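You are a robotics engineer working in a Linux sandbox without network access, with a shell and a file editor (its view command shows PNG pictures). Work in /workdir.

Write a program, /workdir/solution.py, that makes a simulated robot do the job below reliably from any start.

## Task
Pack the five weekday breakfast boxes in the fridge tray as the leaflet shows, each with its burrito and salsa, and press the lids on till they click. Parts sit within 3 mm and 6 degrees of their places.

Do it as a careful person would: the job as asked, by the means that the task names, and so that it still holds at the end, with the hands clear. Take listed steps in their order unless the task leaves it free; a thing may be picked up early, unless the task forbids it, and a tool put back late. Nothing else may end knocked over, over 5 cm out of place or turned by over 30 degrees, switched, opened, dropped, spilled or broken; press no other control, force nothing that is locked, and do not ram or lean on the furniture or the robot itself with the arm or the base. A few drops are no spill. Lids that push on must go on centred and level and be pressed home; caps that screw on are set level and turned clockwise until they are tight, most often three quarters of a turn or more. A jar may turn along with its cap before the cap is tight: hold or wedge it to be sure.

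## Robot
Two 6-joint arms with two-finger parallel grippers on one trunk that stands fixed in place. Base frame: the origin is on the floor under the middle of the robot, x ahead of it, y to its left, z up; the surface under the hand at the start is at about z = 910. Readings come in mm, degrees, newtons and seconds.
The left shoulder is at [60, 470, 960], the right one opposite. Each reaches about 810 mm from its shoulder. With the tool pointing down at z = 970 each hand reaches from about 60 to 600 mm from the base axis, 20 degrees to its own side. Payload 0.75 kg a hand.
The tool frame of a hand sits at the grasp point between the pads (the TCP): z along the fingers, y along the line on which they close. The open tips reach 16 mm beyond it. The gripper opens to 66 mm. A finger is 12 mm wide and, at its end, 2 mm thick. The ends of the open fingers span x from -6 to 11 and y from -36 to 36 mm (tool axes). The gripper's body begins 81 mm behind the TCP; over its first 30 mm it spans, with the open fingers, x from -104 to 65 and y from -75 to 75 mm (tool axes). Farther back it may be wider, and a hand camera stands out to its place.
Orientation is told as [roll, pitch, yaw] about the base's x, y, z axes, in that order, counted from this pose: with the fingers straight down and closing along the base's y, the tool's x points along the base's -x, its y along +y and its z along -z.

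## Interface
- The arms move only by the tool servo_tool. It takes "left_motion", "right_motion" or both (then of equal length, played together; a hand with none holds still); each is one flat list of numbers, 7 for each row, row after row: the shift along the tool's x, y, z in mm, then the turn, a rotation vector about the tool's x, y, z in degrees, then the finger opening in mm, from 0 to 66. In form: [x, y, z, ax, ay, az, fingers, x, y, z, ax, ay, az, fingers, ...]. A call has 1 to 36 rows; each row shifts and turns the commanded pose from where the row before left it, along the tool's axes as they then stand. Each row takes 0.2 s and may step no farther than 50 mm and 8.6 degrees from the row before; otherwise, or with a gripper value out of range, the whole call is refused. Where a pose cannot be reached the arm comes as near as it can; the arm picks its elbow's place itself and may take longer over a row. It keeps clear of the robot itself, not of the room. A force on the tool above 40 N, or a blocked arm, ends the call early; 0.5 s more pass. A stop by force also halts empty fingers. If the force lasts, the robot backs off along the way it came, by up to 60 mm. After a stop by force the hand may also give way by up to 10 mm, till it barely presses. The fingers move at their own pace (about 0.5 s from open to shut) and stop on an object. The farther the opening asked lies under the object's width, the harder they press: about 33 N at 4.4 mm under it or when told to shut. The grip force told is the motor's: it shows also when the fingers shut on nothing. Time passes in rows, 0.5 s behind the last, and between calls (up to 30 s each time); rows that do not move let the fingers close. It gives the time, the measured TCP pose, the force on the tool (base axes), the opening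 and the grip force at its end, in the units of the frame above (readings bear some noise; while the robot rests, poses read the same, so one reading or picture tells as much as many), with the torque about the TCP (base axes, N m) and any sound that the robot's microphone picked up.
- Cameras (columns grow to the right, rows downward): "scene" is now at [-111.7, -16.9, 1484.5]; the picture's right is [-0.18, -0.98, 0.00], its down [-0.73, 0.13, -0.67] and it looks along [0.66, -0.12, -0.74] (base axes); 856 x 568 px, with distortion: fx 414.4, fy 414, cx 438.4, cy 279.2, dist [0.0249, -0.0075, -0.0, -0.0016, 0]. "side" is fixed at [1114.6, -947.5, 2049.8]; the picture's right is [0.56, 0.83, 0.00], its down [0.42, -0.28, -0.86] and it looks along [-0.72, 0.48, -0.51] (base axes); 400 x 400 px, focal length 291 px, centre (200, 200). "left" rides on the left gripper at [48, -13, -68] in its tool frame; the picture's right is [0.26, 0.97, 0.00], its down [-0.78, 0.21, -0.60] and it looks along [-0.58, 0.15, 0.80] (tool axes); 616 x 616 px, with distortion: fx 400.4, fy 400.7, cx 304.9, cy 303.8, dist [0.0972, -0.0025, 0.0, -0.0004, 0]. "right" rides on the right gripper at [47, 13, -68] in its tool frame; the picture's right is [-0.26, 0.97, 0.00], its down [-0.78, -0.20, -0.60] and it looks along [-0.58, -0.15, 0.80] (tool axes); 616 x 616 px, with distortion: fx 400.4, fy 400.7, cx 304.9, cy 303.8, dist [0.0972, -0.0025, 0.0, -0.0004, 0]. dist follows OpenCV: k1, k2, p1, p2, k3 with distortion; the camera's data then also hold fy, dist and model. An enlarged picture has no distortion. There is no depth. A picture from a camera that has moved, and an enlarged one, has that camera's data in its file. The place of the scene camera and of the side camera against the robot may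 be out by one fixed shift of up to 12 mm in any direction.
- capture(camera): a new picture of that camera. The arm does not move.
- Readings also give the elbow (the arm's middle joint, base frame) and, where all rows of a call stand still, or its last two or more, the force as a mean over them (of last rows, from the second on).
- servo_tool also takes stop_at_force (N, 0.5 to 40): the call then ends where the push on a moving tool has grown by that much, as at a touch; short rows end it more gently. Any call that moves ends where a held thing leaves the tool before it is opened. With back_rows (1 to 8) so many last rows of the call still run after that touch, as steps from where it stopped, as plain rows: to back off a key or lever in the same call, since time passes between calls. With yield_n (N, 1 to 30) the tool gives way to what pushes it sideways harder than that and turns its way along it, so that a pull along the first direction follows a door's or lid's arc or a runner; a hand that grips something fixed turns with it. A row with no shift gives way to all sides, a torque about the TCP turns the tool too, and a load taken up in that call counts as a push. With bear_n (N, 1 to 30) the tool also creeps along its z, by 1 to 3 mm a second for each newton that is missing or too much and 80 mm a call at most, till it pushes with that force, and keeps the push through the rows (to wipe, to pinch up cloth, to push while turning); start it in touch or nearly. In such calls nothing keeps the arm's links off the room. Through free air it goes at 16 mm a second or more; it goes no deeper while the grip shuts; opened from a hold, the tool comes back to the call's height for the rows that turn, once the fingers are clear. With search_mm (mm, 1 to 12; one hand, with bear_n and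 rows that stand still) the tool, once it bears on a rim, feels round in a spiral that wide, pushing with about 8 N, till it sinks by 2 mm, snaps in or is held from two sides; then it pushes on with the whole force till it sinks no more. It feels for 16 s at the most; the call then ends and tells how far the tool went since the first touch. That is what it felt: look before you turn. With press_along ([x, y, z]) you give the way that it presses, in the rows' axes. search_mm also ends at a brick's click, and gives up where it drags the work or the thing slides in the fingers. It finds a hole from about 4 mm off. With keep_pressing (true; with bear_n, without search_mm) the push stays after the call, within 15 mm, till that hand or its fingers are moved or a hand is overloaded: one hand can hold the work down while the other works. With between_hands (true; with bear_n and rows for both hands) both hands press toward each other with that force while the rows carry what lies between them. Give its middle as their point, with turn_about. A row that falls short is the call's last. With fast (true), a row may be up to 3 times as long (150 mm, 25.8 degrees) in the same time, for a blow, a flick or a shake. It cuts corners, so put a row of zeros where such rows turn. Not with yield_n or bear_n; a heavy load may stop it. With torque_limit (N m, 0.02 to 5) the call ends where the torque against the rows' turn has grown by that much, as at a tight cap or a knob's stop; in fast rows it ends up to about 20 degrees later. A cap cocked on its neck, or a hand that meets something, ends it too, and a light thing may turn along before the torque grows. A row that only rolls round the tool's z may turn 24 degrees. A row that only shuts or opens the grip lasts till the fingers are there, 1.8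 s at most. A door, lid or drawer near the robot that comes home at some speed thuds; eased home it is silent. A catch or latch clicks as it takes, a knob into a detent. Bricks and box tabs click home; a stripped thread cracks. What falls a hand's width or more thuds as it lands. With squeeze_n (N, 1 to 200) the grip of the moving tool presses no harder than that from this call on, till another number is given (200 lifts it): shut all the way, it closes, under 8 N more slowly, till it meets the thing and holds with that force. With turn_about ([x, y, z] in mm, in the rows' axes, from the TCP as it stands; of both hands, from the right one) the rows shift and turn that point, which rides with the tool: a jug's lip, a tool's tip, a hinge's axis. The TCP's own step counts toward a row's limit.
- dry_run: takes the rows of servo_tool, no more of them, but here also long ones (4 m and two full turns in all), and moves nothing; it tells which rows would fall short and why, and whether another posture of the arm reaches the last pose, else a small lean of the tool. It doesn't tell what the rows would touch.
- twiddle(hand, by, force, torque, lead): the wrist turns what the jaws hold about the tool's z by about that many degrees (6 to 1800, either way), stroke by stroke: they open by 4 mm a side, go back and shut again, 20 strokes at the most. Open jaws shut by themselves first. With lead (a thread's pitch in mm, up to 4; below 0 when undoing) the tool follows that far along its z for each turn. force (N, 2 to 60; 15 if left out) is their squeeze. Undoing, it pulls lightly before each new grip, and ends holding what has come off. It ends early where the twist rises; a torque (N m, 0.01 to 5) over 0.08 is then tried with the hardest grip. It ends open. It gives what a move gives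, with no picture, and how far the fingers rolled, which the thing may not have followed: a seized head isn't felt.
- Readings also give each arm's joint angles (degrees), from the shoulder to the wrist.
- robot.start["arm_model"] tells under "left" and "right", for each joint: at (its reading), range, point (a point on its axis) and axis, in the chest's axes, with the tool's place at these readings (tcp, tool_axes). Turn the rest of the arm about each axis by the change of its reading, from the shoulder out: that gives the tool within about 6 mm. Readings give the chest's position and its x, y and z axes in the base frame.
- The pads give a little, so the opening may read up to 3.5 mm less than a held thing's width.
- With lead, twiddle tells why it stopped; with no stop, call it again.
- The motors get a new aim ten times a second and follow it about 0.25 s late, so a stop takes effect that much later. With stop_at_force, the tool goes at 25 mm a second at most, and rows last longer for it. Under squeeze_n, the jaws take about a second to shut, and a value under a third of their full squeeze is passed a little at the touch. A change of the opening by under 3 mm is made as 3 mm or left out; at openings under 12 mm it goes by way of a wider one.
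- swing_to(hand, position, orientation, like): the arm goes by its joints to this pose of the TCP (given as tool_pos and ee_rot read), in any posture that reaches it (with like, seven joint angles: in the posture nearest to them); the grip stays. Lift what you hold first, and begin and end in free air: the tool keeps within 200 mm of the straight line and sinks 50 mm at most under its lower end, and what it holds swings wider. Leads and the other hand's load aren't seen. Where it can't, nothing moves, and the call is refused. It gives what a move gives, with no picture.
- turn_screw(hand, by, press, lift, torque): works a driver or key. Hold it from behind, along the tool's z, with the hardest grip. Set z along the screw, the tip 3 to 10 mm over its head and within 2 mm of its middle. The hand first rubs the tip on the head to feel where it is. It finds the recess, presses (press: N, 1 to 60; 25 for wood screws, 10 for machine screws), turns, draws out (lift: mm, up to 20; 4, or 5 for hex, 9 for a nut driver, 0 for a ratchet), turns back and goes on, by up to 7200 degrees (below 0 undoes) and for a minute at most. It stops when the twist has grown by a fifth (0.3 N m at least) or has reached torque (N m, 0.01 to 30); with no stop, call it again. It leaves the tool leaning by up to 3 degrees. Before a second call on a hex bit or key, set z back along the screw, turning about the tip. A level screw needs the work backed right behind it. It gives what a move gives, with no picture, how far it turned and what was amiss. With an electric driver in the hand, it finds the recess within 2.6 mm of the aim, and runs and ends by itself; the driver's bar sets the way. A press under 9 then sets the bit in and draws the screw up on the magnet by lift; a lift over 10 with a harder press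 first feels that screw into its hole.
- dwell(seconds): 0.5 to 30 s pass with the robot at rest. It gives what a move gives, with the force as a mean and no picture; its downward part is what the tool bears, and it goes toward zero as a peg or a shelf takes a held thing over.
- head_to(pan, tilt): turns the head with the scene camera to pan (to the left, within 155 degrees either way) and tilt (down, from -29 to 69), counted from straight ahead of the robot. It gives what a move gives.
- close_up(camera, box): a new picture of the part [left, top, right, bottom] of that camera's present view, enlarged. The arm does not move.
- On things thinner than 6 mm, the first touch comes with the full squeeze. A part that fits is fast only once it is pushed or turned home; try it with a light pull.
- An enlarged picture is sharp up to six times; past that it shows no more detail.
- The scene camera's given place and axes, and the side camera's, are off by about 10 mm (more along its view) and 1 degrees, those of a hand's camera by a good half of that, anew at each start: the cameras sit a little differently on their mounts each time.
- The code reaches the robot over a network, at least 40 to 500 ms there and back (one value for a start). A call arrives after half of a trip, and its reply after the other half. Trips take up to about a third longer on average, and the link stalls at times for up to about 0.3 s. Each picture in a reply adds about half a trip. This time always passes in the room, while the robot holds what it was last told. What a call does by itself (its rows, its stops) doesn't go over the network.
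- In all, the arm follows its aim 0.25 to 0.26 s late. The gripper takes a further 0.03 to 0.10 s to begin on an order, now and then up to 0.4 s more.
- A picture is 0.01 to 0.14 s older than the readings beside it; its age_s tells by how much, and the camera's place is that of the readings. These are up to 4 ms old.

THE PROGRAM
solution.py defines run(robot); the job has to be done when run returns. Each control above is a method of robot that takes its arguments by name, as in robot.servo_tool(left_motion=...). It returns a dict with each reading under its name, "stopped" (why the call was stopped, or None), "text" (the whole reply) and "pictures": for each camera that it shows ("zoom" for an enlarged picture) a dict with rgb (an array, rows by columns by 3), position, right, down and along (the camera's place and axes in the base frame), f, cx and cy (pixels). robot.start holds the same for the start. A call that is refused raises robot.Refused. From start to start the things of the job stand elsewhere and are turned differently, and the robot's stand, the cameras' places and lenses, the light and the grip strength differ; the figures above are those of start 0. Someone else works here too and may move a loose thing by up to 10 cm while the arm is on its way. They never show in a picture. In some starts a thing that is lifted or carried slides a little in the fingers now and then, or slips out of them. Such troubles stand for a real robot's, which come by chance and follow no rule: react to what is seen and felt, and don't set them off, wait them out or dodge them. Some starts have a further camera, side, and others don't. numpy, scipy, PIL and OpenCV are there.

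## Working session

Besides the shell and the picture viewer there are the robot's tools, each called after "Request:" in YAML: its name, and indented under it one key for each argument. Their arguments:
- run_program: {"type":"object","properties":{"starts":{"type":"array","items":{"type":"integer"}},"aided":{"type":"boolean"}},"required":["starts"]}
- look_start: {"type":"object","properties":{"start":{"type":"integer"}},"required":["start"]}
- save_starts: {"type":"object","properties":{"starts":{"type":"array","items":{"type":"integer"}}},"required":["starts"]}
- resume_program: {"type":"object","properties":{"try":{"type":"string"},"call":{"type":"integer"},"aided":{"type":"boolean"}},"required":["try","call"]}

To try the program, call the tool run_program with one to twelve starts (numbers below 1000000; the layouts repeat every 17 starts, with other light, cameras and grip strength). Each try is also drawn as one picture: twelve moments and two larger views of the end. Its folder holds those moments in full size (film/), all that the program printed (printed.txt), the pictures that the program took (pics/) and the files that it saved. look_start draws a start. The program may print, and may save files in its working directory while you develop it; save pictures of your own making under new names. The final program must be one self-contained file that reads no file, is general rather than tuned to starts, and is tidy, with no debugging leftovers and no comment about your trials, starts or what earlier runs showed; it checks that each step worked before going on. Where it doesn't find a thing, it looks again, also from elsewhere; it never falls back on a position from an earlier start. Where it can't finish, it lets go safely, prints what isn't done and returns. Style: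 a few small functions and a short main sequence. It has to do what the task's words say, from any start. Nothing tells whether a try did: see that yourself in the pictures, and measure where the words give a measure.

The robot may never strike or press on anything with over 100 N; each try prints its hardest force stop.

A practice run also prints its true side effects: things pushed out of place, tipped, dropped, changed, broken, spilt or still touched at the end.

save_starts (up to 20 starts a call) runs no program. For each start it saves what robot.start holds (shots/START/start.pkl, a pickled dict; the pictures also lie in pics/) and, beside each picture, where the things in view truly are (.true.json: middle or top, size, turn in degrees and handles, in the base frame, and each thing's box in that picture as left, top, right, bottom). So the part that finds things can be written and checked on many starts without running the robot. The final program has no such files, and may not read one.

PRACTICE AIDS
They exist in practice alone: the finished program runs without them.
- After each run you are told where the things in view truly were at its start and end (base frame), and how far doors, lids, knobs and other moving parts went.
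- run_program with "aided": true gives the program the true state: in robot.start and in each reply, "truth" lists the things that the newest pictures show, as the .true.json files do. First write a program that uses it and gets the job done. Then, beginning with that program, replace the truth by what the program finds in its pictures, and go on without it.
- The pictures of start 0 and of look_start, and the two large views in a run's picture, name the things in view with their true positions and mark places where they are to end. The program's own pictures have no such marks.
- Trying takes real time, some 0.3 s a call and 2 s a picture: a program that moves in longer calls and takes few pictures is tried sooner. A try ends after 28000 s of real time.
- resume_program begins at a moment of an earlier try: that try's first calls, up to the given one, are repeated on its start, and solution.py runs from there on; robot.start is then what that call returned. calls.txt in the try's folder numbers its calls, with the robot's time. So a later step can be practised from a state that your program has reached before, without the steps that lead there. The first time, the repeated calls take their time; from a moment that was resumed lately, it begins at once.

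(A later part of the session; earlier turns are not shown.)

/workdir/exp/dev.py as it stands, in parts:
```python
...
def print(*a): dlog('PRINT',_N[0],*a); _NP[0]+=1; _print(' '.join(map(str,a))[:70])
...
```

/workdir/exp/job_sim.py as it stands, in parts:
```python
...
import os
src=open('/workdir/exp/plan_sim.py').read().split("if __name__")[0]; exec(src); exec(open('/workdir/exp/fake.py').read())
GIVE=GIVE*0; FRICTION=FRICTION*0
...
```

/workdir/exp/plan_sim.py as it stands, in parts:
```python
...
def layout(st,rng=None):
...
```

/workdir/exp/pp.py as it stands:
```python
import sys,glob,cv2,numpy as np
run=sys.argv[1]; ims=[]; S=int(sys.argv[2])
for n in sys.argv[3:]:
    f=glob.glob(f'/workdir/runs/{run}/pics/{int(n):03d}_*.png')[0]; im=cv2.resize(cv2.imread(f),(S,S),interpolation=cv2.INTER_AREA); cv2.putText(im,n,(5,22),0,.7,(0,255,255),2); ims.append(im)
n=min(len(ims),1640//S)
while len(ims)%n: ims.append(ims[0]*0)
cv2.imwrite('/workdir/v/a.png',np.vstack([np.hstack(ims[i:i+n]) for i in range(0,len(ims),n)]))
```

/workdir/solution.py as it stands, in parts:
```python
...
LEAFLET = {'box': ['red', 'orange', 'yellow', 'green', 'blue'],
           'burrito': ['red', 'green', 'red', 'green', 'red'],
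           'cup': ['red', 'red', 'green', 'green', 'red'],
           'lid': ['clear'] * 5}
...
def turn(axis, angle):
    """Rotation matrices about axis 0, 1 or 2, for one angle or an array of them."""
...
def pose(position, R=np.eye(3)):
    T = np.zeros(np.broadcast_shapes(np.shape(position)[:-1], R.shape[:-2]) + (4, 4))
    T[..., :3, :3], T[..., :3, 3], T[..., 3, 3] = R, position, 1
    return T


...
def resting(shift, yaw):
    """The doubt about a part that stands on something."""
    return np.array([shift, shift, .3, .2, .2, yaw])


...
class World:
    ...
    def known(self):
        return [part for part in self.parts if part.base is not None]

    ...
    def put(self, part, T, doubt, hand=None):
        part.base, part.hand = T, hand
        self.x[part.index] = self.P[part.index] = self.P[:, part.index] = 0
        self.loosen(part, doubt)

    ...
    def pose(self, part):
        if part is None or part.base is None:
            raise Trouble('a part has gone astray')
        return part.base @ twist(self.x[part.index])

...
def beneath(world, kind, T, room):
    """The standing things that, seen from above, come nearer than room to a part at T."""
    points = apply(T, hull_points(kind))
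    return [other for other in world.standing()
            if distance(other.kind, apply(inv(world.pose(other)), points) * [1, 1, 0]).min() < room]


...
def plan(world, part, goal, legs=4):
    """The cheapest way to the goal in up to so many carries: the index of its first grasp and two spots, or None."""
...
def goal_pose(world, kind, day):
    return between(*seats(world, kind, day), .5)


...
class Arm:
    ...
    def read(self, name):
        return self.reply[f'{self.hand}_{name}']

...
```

View /workdir/v/b.png

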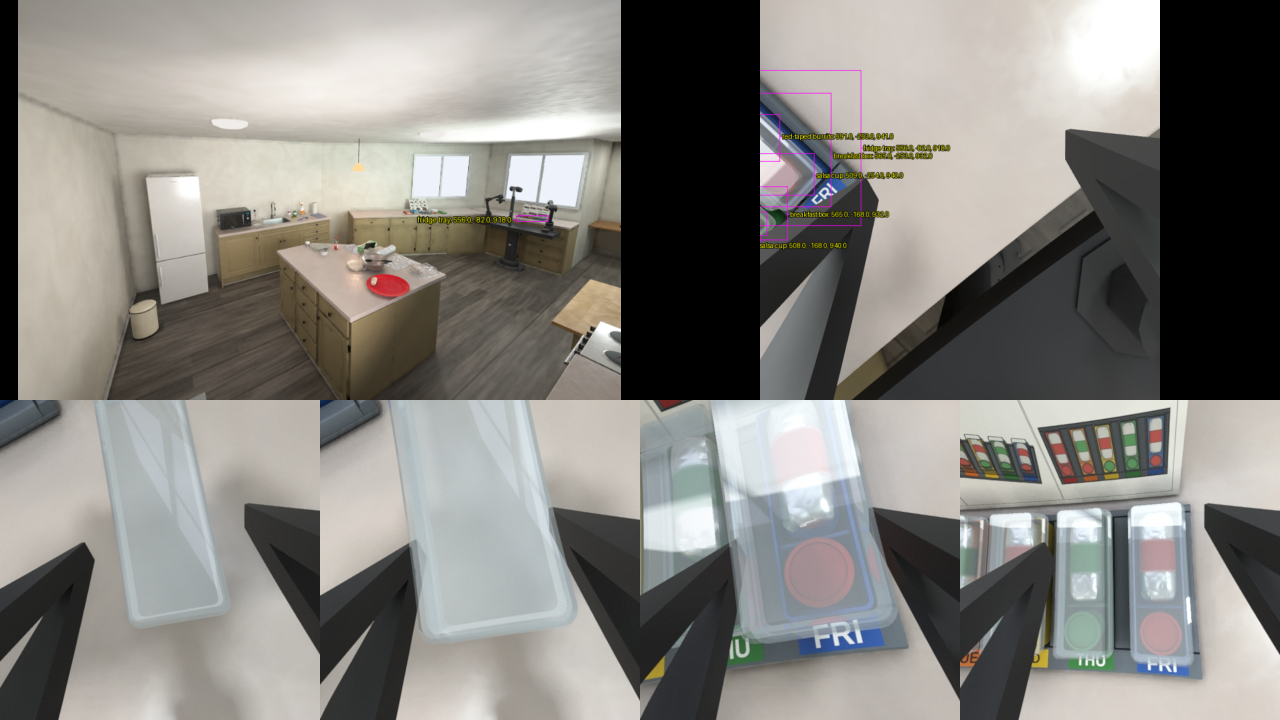

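```bash
cd /workdir; python3 exp/pp.py 042_start215 326 395 400 403 406 409 420 423 429 432 443 446 455 459 465 493 503 505 507 516 519 527 529 541 552 554 579 599 602 623 646
```

```text
(no output)
```

View /workdir/v/a.png

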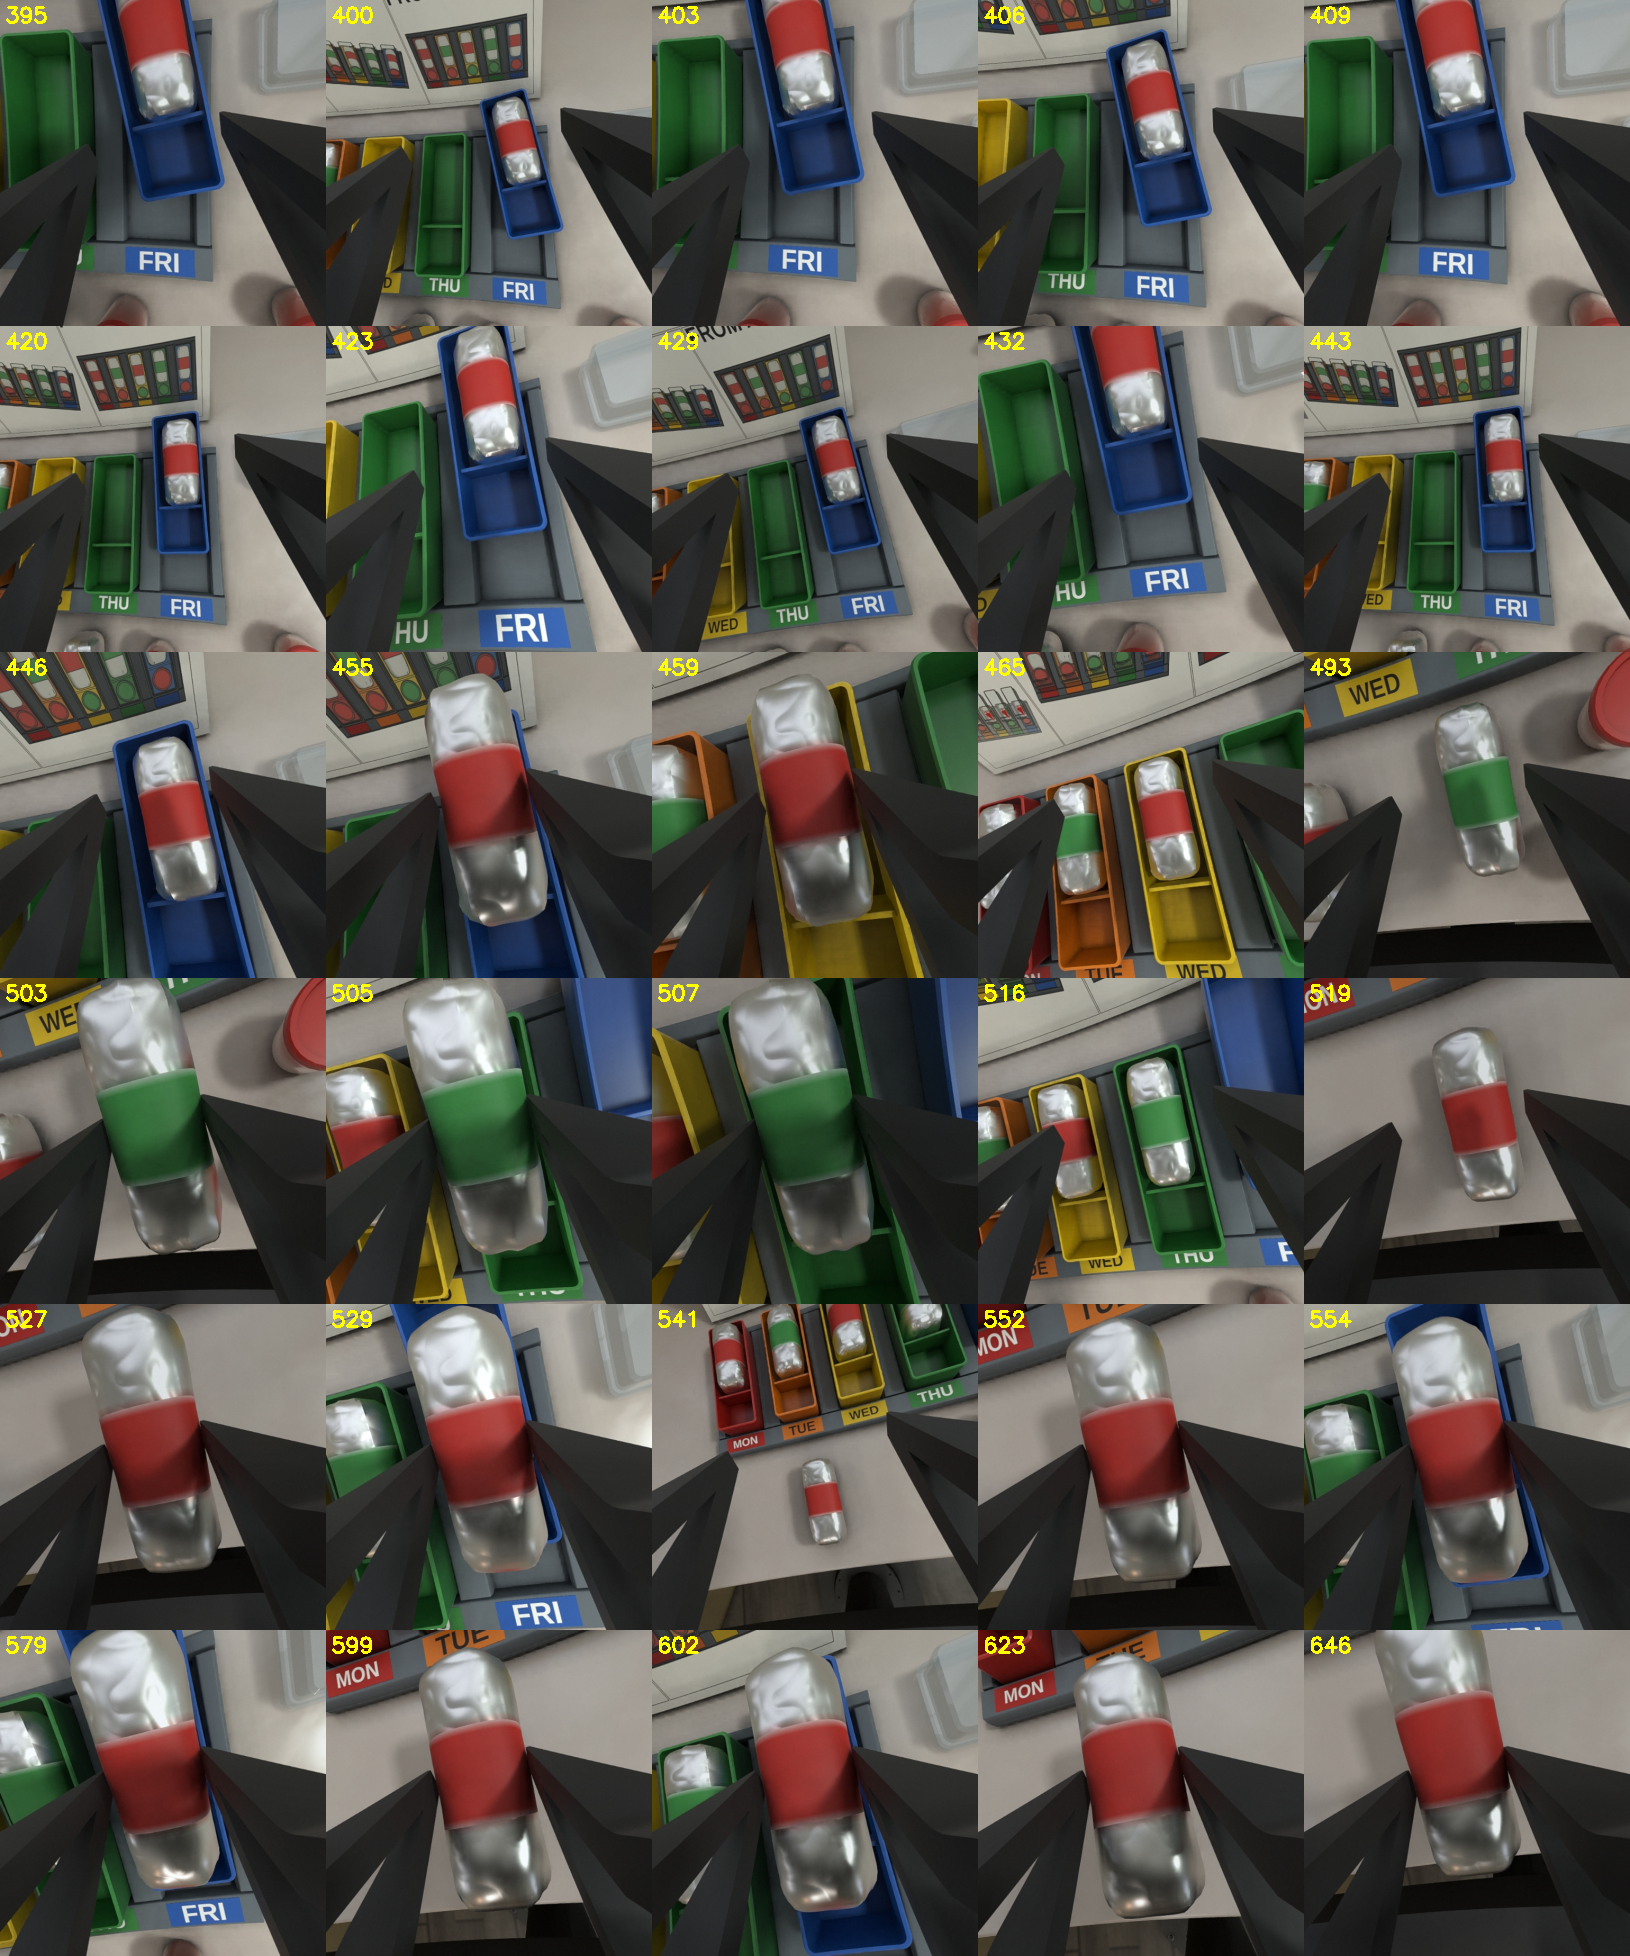

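```bash
cd /workdir; python3 exp/pp.py 042_start215 400 304 313 315 319 324 327 330 334 354 364 369 391; sed -n 292,312p runs/042_start215/calls.txt | tr '\n' ';'
```

```text
292 651.7 s servo_tool;293 654.4 s servo_tool;294 654.5 s capture;295 661.0 s servo_tool;296 661.2 s capture;297 663.2 s servo_tool;298 664.9 s servo_tool;299 666.9 s servo_tool;300 667.0 s capture;301 669.1 s servo_tool;302 670.6 s servo_tool;303 672.1 s servo_tool;304 673.7 s servo_tool;305 675.1 s servo_tool;306 677.4 s servo_tool;307 679.9 s servo_tool;308 680.0 s capture;309 681.7 s swing_to;310 685.6 s servo_tool;311 685.8 s capture;312 688.0 s servo_tool;
```

View /workdir/v/a.png

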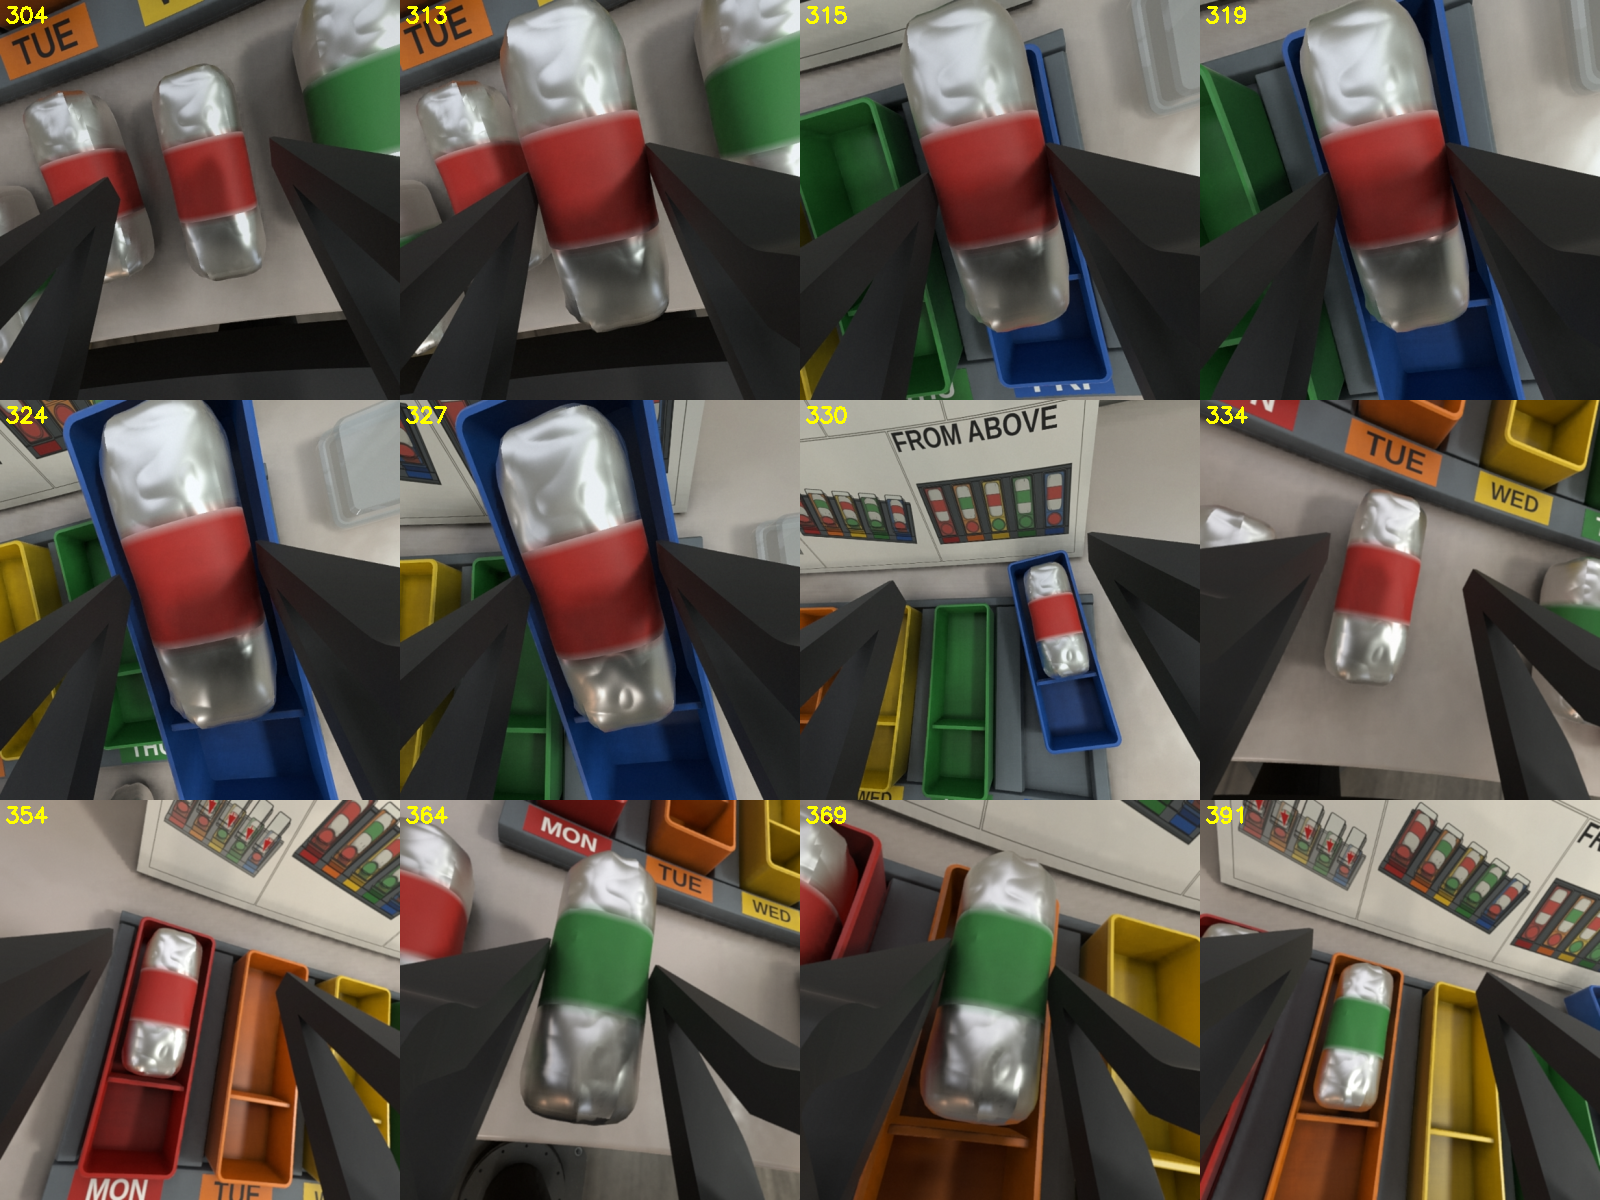

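```bash
cd /workdir; python3 - <<'EOF'
import re,glob,collections,numpy as np
H=[]
for f in sorted(glob.glob('runs/03[48]_start*/log.txt')+glob.glob('runs/041_start*/log.txt')):
    cur=None; nip=False
    for l in open(f):
        w=l.split()
        if l.startswith('PICK'): nip='nip' in l or ' burrito (5' in l or ' burrito (6' in l
        if l.startswith('PLACE'): cur='burrito' in l and re.search(r'91[6-9]\.',l) and not nip; last=None
        elif cur and l.startswith('   stroke'): last=(float(w[2]),float(w[3]))
        elif cur and l.startswith('   fingers') and last: H.append((*last,float(w[2]),float(w[4]))); cur=None
H=np.array(H); print(len(H),collections.Counter(H[:,0])); 
for n,v in (('err',H[:,1]),('h+err',H[:,0]+H[:,1]),('asked',H[:,2]),('got',H[:,3])): print(n,np.percentile(v,[0,2,10,50,90,98,100]).round(1))
EOF
grep -n "def resting" -A4 p/*.py; grep -n "def lose" -A8 p/d_world.py; grep -n "def put" -A12 p/d_world.py; grep -n "def heading" -A3 p/a_kin.py;  grep -n "def attitude" -A5 p/a_kin.py; sed -n 60,100p p/b_model.py; grep -n "def hazard" -A22 p/g_move.py; grep -n "def hover" -A6 p/g_move.py; cat exp/force_drop2.py; sed -n 1,30p exp/plan_sim.py
```

```text
153 Counter({np.float64(5.5): 38, np.float64(4.5): 38, np.float64(3.5): 28, np.float64(0.0): 19, np.float64(6.5): 15, np.float64(7.5): 6, np.float64(2.5): 5, np.float64(1.0): 2, np.float64(1.5): 1, np.float64(9.5): 1})
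err [-3.2 -2.3 -1.7 -0.2  1.6  2.3  3.8]
h+err [-1.  -0.5  0.8  4.2  6.9  8.4  8.7]
asked [ 0.   0.   0.  45.1 45.3 45.3 46.2]
got [ 6.  39.9 40.3 45.1 45.2 45.4 46.2]
p/d_world.py:14:def resting(shift, yaw):
p/d_world.py-15-    """The doubt about a part that stands on something."""
p/d_world.py-16-    return np.array([shift, shift, .3, .2, .2, yaw])
p/d_world.py-17-
p/d_world.py-18-
62:    def lose(self, part, near):
63-        part.last = pose([*near[:2, 3].clip((320, -500), (800, 500)), TABLE])
64-        part.base = part.hand = part.day = None
65-
66-    def loosen(self, part, doubt):
67-        """Allows for a move of the part: doubt is per level axis, or a root of the covariance."""
68-        if np.ndim(doubt) == 1:
69-            doubt = np.kron(np.eye(2), self.pose(part)[:3, :3].T @ turn(2, heading(self.pose(part)))) * doubt
70-        self.P[np.ix_(part.index, part.index)] += doubt @ doubt.T
57:    def put(self, part, T, doubt, hand=None):
58-        part.base, part.hand = T, hand
59-        self.x[part.index] = self.P[part.index] = self.P[:, part.index] = 0
60-        self.loosen(part, doubt)
61-
62-    def lose(self, part, near):
63-        part.last = pose([*near[:2, 3].clip((320, -500), (800, 500)), TABLE])
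64-        part.base = part.hand = part.day = None
65-
66-    def loosen(self, part, doubt):
67-        """Allows for a move of the part: doubt is per level axis, or a root of the covariance."""
68-        if np.ndim(doubt) == 1:
69-            doubt = np.kron(np.eye(2), self.pose(part)[:3, :3].T @ turn(2, heading(self.pose(part)))) * doubt
66:def heading(T):
67-    return np.degrees(np.arctan2(T[1, 0], T[0, 0]))
68-
69-
120:def attitude(yaw, tilt, roll=0):
121-    """A tool pointing down, its camera toward yaw, and its tip tilted that way too."""
122-    return turn(2, yaw) @ turn(0, roll) @ turn(1, -np.asarray(tilt)) @ np.diag([1.0, -1, -1])
123-
124-
125-def joints(reply, hand):
    spread = (((core - eye[:2]) * out).sum(1)[:, None] + offset) / np.maximum(eye[2] - height, 1)
    ring, zero = spread.argmax(1), 0 * out[:, 0]
    return np.c_[core + offset[ring, None] * out, height[ring], out[:, 1], -out[:, 0], zero, -out, zero,
                 np.tile(HUES[hue], (len(out), 1))]


def tipped_edges(hue, eye):
    """The silhouette of a whole cup, from whichever side it is seen."""
    circle, middle = turn(2, np.arange(0, 360, 7.5))[:, :, 0], np.array([0, 0, 20])
    points = np.vstack([radius * circle + [0, 0, z] for radius, z in [(17, 0), *OUTLINE['cup'][1]]])
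    rays = (points - eye) @ np.linalg.svd([middle - eye])[2].T
    flat = rays[:, 1:] / rays[:, :1]
    hull = cv2.convexHull(flat.astype(np.float32), returnPoints=False).ravel()
    hull = np.r_[hull, hull[0]]
    way = np.r_[0, norm(np.diff(flat[hull], axis=0), axis=1).cumsum()]
    ring = np.array([np.interp(np.arange(48) / 48 * way[-1], way, values) for values in points[hull].T]).T
    return np.c_[ring, np.roll(ring, 1, 0) - np.roll(ring, -1, 0), middle - ring, np.tile(HUES[hue], (48, 1))]


def burrito_edges(hue, eye):
    """The outline of the tape round a burrito."""
    a = np.radians(np.arange(-178, 180, 4))
    radius = (abs(np.sin(a)) ** ROUND + abs(np.cos(a)) ** ROUND) ** (-1 / ROUND)
    y, z = 20.6 * radius * np.sin(a), 21.2 + 21.1 * radius * np.cos(a)
    spread = (y - eye[1]) / np.maximum(eye[2] - z, 1)
    first, last = spread.argmin(), spread.argmax()
    sides = [line((-15, y[i], z[i]), (15, y[i], z[i]), (0, -y[i], 21 - z[i]), hue, 14) for i in (first, last)]
    return np.vstack(sides + [[s * BAND, y[i], z[i], 0, y[i + 1] - y[i - 1], z[i + 1] - z[i - 1], -s, 0, 0, *HUES[hue]]
                              for s in (1, -1) for i in range(first + 4, last - 3, 2)])


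def part_edges(kind, hue, eye):
    if kind == 'tray':
        return tray_edges(eye)
    if kind == 'burrito':
        return burrito_edges(hue, eye)
    divider = [line((DIVIDER + s * 1.55, -22, 27.7), (DIVIDER + s * 1.55, 22, 27.7), (-s, 0, 0), 'bright', 10)
               for s in (1, -1) if kind == 'box' and s * (eye[0] - DIVIDER) < 10]
    return np.vstack([outline_edges(kind, hue, eye)] + divider)


45:def hazard(world, kind, way):
46-    """How much harm a fall could do along a load's way: it may land on other things or go over the counter's edge."""
47-    footprints = apply(way, hull_points(kind)) * [1, 1, 0] + [0, 0, TABLE + 27]
48-    over = clearance(world, footprints).min(1) < 10
49-    brink = 1 / (1 + np.exp((way[:, 0, 3] - COUNTER[0] - 45) / 20))
50-    return (.06 + .4 * over + brink + .005 * (way[:, 2, 3] - way[:, 2, 3].min()) + 2 * (1 - way[:, 2, 2])).sum()
51-
52-
53-def fewest_moves(J, miss, exact):
54-    """Joint changes that undo a miss; each joint that moves brings an error of its own, so few do."""
55-    best = (np.inf,)
56-    for use in product((0, 1), (1,), *[(0, 1)] * 4):
57-        A = J * use
58-        step = np.linalg.solve(A.T @ A + np.eye(6) / 2, exact * use / 2 - A.T @ miss)
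59-        cost = norm(miss + J @ step) ** 2 + np.dot(use, [1.2, 0, 1.2, .4, .3, .2]) + norm(step - exact) ** 2 / 2
60-        if sum(use) > 1 and cost < best[0]:
61-            best = (cost, step * [1, abs(step[1]) > .4, 1, 1, 1, 1])
62-    return best[1]
63-
64-
65-class Arm:
66-    """Drives one arm by true tool poses, making up for its sag and for the friction in its joints."""
67-
157:    def hover(self, T, height):
158-        """The pose to which the shoulder alone lifts the tool from T."""
159-        radius = norm((T[:3, 3] - shoulder(self.hand))[:2])
160-        return self.world.tool(self.hand, self.world.aim(self.hand, T) - [0, np.degrees(height / radius), 0, 0, 0, 0])
161-
162-    def astray(self, T):
163-        """By how much the shoulder alone would miss T."""

# practice only: lets go of the load at a random point of a carry
MAXTROUBLE=16; MAXT=3600
_rng=[None]; _dropnow=[False]; PDROP={'box':0,'burrito':.14,'cup':.2,'lid':.17}
_place3=place
def place(arm,part,grasp,target,tool):
    if _rng[0] is None: _rng[0]=np.random.default_rng(int(abs(arm.robot.start['right_tool_pos'][1])*10+arm.robot.start['left_tool_pos'][0]*100))
    _dropnow[0]=_rng[0].random()<PDROP[part.kind]
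    return _place3(arm,part,grasp,target,tool)
_send3=Arm.send
def _dsend3(self,c,**k):
    if _dropnow[0] and self.load() and len(c)>8:
        _dropnow[0]=False; part=self.load()
        at=np.array([(inv(self.world.pose(self.world.tray))@self.world.tool(self.hand,q)@self.world.pose(part))[:2,3] for q in c[:-3]])
        over=np.flatnonzero((abs(at)<(110,220)).all(1)&(np.arange(len(at))>2))
        if self.sent is None or not len(over): return _send3(self,c,**k)
        n=int(_rng[0].choice(over))
        rows=[]
        for i,q in enumerate(c[:n+3]):
            T=forward(self.hand,q); step=untwist(inv(self.sent)@T)
            count=int(max(norm(step[:3])/48,norm(step[3:])/8.3))+1
            way=[self.sent]+[between(self.sent,T,j/count) for j in range(1,count+1)]
            rows+=[[*untwist(inv(A)@B),self.opening if i<n else min(self.read('opening')+(9 if self.read('opening')>10 else 14),66)] for A,B in zip(way,way[1:])]
            self.sent=T
        for chunk in ([rows] if len(rows)<=36 else [rows[:-20][i:i+36] for i in range(0,len(rows)-20,36)]+[rows[-20:]]):
            if len(chunk): self.call('servo_tool',**{self.hand+'_motion':np.ravel(chunk).tolist()})
        dlog('   ! FORCED row',n,'of',len(c),'left the tool',part,(self.pose()@self.world.pose(part))[:3,3])
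        self.send([None]*2); self.sent=None
        dlog('   fell',[(t['name'],t['centre'],t['yaw'],t['tilt']) for t in self.robot.capture(camera='scene').get('truth') or [] if part.kind in t['name'] and norm(np.subtract(t['centre'][:2],self.pose()[:2,3]))<130 and (t['tilt'] not in (0,90) or part.kind!='burrito' and t['tilt'])])
        raise Trouble('forced drop')
    return _send3(self,c,**k)
Arm.send=_dsend3
exec(open('/workdir/exp/base.py').read())
def layout(st,rng=None):
    th=[]
    for s in (st,st+17,st+34,st+51,st+68):
        for f in glob.glob(f'/workdir/shots/{s}/pics/*.true.json'):
            tj=json.load(open(f)); th+=tj if isinstance(tj,list) else tj['things']
    U=[]; W=World()
    for t in th:
        if all(norm(np.subtract(t['centre'],u['centre']))>38 for u in U): U.append(t)
    P=lambda t:pose([*t['centre'][:2],910],turn(2,t['yaw']+90))
    W.put(W.tray,P([t for t in U if 'tray' in t['name']][0]),resting(1,1))
    def fill(kind,hues,ts):
        for h,t in zip(hues,ts): W.put([p for p in W.parts if p.kind==kind and p.hue==h and p.base is None][0],t,resting(1,1))
    fill('box',['green','red','blue','orange','yellow'],[P(t) for t in sorted([t for t in U if 'box' in t['name']],key=lambda t:t['centre'][0])])
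    b=[t for t in U if 'burr' in t['name']]; fill('burrito',[t['name'].split('-')[0] for t in b],[P(t) for t in b])
    fill('cup',['red','green','red','red','green'],[P(t) for t in sorted([t for t in U if 'cup' in t['name']],key=lambda t:-t['centre'][1])])
    W.leaflet=leaflet_span(W); return W
def desc(g,T):
    t=np.degrees(np.arctan2(np.hypot(*g.T[:2,2]),-g.T[2,2]))*np.sign(g.T[2,0]+1e-9); tip=apply(g.T,TIP[None])[0]
    return f"{g.hand[0].upper()}{'p' if g.width<10 else ''}{tip[0]:.0f}/{t:.0f}"
def simulate(W,kinds):
    out=[]
    for kind in kinds:
        for _ in range(5):
            best=(np.inf,)
            for day in range(4,-1,-1):
                if any(p.kind==kind and p.day==day for p in W.parts): continue
                for p in W.known():
                    if p.kind==kind and p.hue==LEAFLET[kind][day] and p.day is None:
                        c=plan(W,p,goal_pose(W,kind,day))[0]
```

```bash
cd /workdir; cmp solution.py exp/solution_042.py && echo "solution.py = tested version"; cat p/[a-y]_*.py | cmp - solution.py && echo "p/ unchanged"; grep -n "tipped_edges" p/*.py
```

```text
solution.py = tested version
p/ unchanged
p/b_model.py:66:def tipped_edges(hue, eye):
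p/d_world.py:153:        edges = tipped_edges(part.hue, eye) if tipped else part_edges(part.kind, part.hue, eye)
```

```bash
cd /workdir; cmp solution.py runs/042_start223/solution.py && echo "identical to the file that ran"; head -16 solution.py; echo ---; grep -nE "open\(|pickle|imwrite|imread|truth|dlog|np\.load|TODO|trial|practice|start [0-9]" solution.py; echo "--- prints"; grep -n "print(" solution.py; awk 'length>120' solution.py | wc -l
cat > /tmp/t4.py <<'EOF'
src=open('/workdir/exp/plan_sim.py').read().split("def desc")[0]; exec(src)
W=layout(13)
for kind in ('box','burrito','cup'):
    for day in range(5):
        if (kind,day)==('cup',3): continue
        p=[p for p in W.known() if p.kind==kind and p.hue==LEAFLET[kind][day] and p.day is None][0]
        W.put(p,goal_pose(W,kind,day),resting(1,1)); p.day=day
cup=[p for p in W.known() if p.kind=='cup' and p.day is None][0]
for yaw in (10,17,25,110,200):
    W.put(cup,pose([361,-231,930],turn(2,yaw)@turn(1,83))@pose([0,0,-20]),resting(1,1))
    print('lid toward',yaw,'| grasp plan:',plan(W,cup,goal_pose(W,'cup',3)) is not None,'| counted as in the way of the FRI lid:',cup in beneath(W,'lid',goal_pose(W,'lid',4),0))
EOF
timeout 120 python3 /tmp/t4.py
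```

```text
identical to the file that ran
"""Packs five breakfast boxes into the fridge tray: boxes, burritos, salsas, then the lids.

The hand cameras find every part and, in the same filter, calibrate the arms. A planner picks
grasps and hand-over places within reach, and every move is checked in a picture afterwards.
Lengths are in mm and angles in degrees. A part's frame lies in the middle of its underside,
with x along its length (in a box: toward the burrito's compartment) and z up.
"""
from contextlib import suppress
from functools import cache
from itertools import product

import cv2
import numpy as np
from scipy.spatial.transform import Rotation

# The leaflet, Monday to Friday.
---
--- prints
1820:            print('Trying again:', trouble)
1835:    print('Not done: ' + ', '.join(missing) if missing else 'All five boxes are packed and their lids have clicked.')
0
lid toward 10 | grasp plan: True | counted as in the way of the FRI lid: False
lid toward 17 | grasp plan: True | counted as in the way of the FRI lid: False
lid toward 25 | grasp plan: False | counted as in the way of the FRI lid: True
lid toward 110 | grasp plan: True | counted as in the way of the FRI lid: False
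lid toward 200 | grasp plan: True | counted as in the way of the FRI lid: False
```

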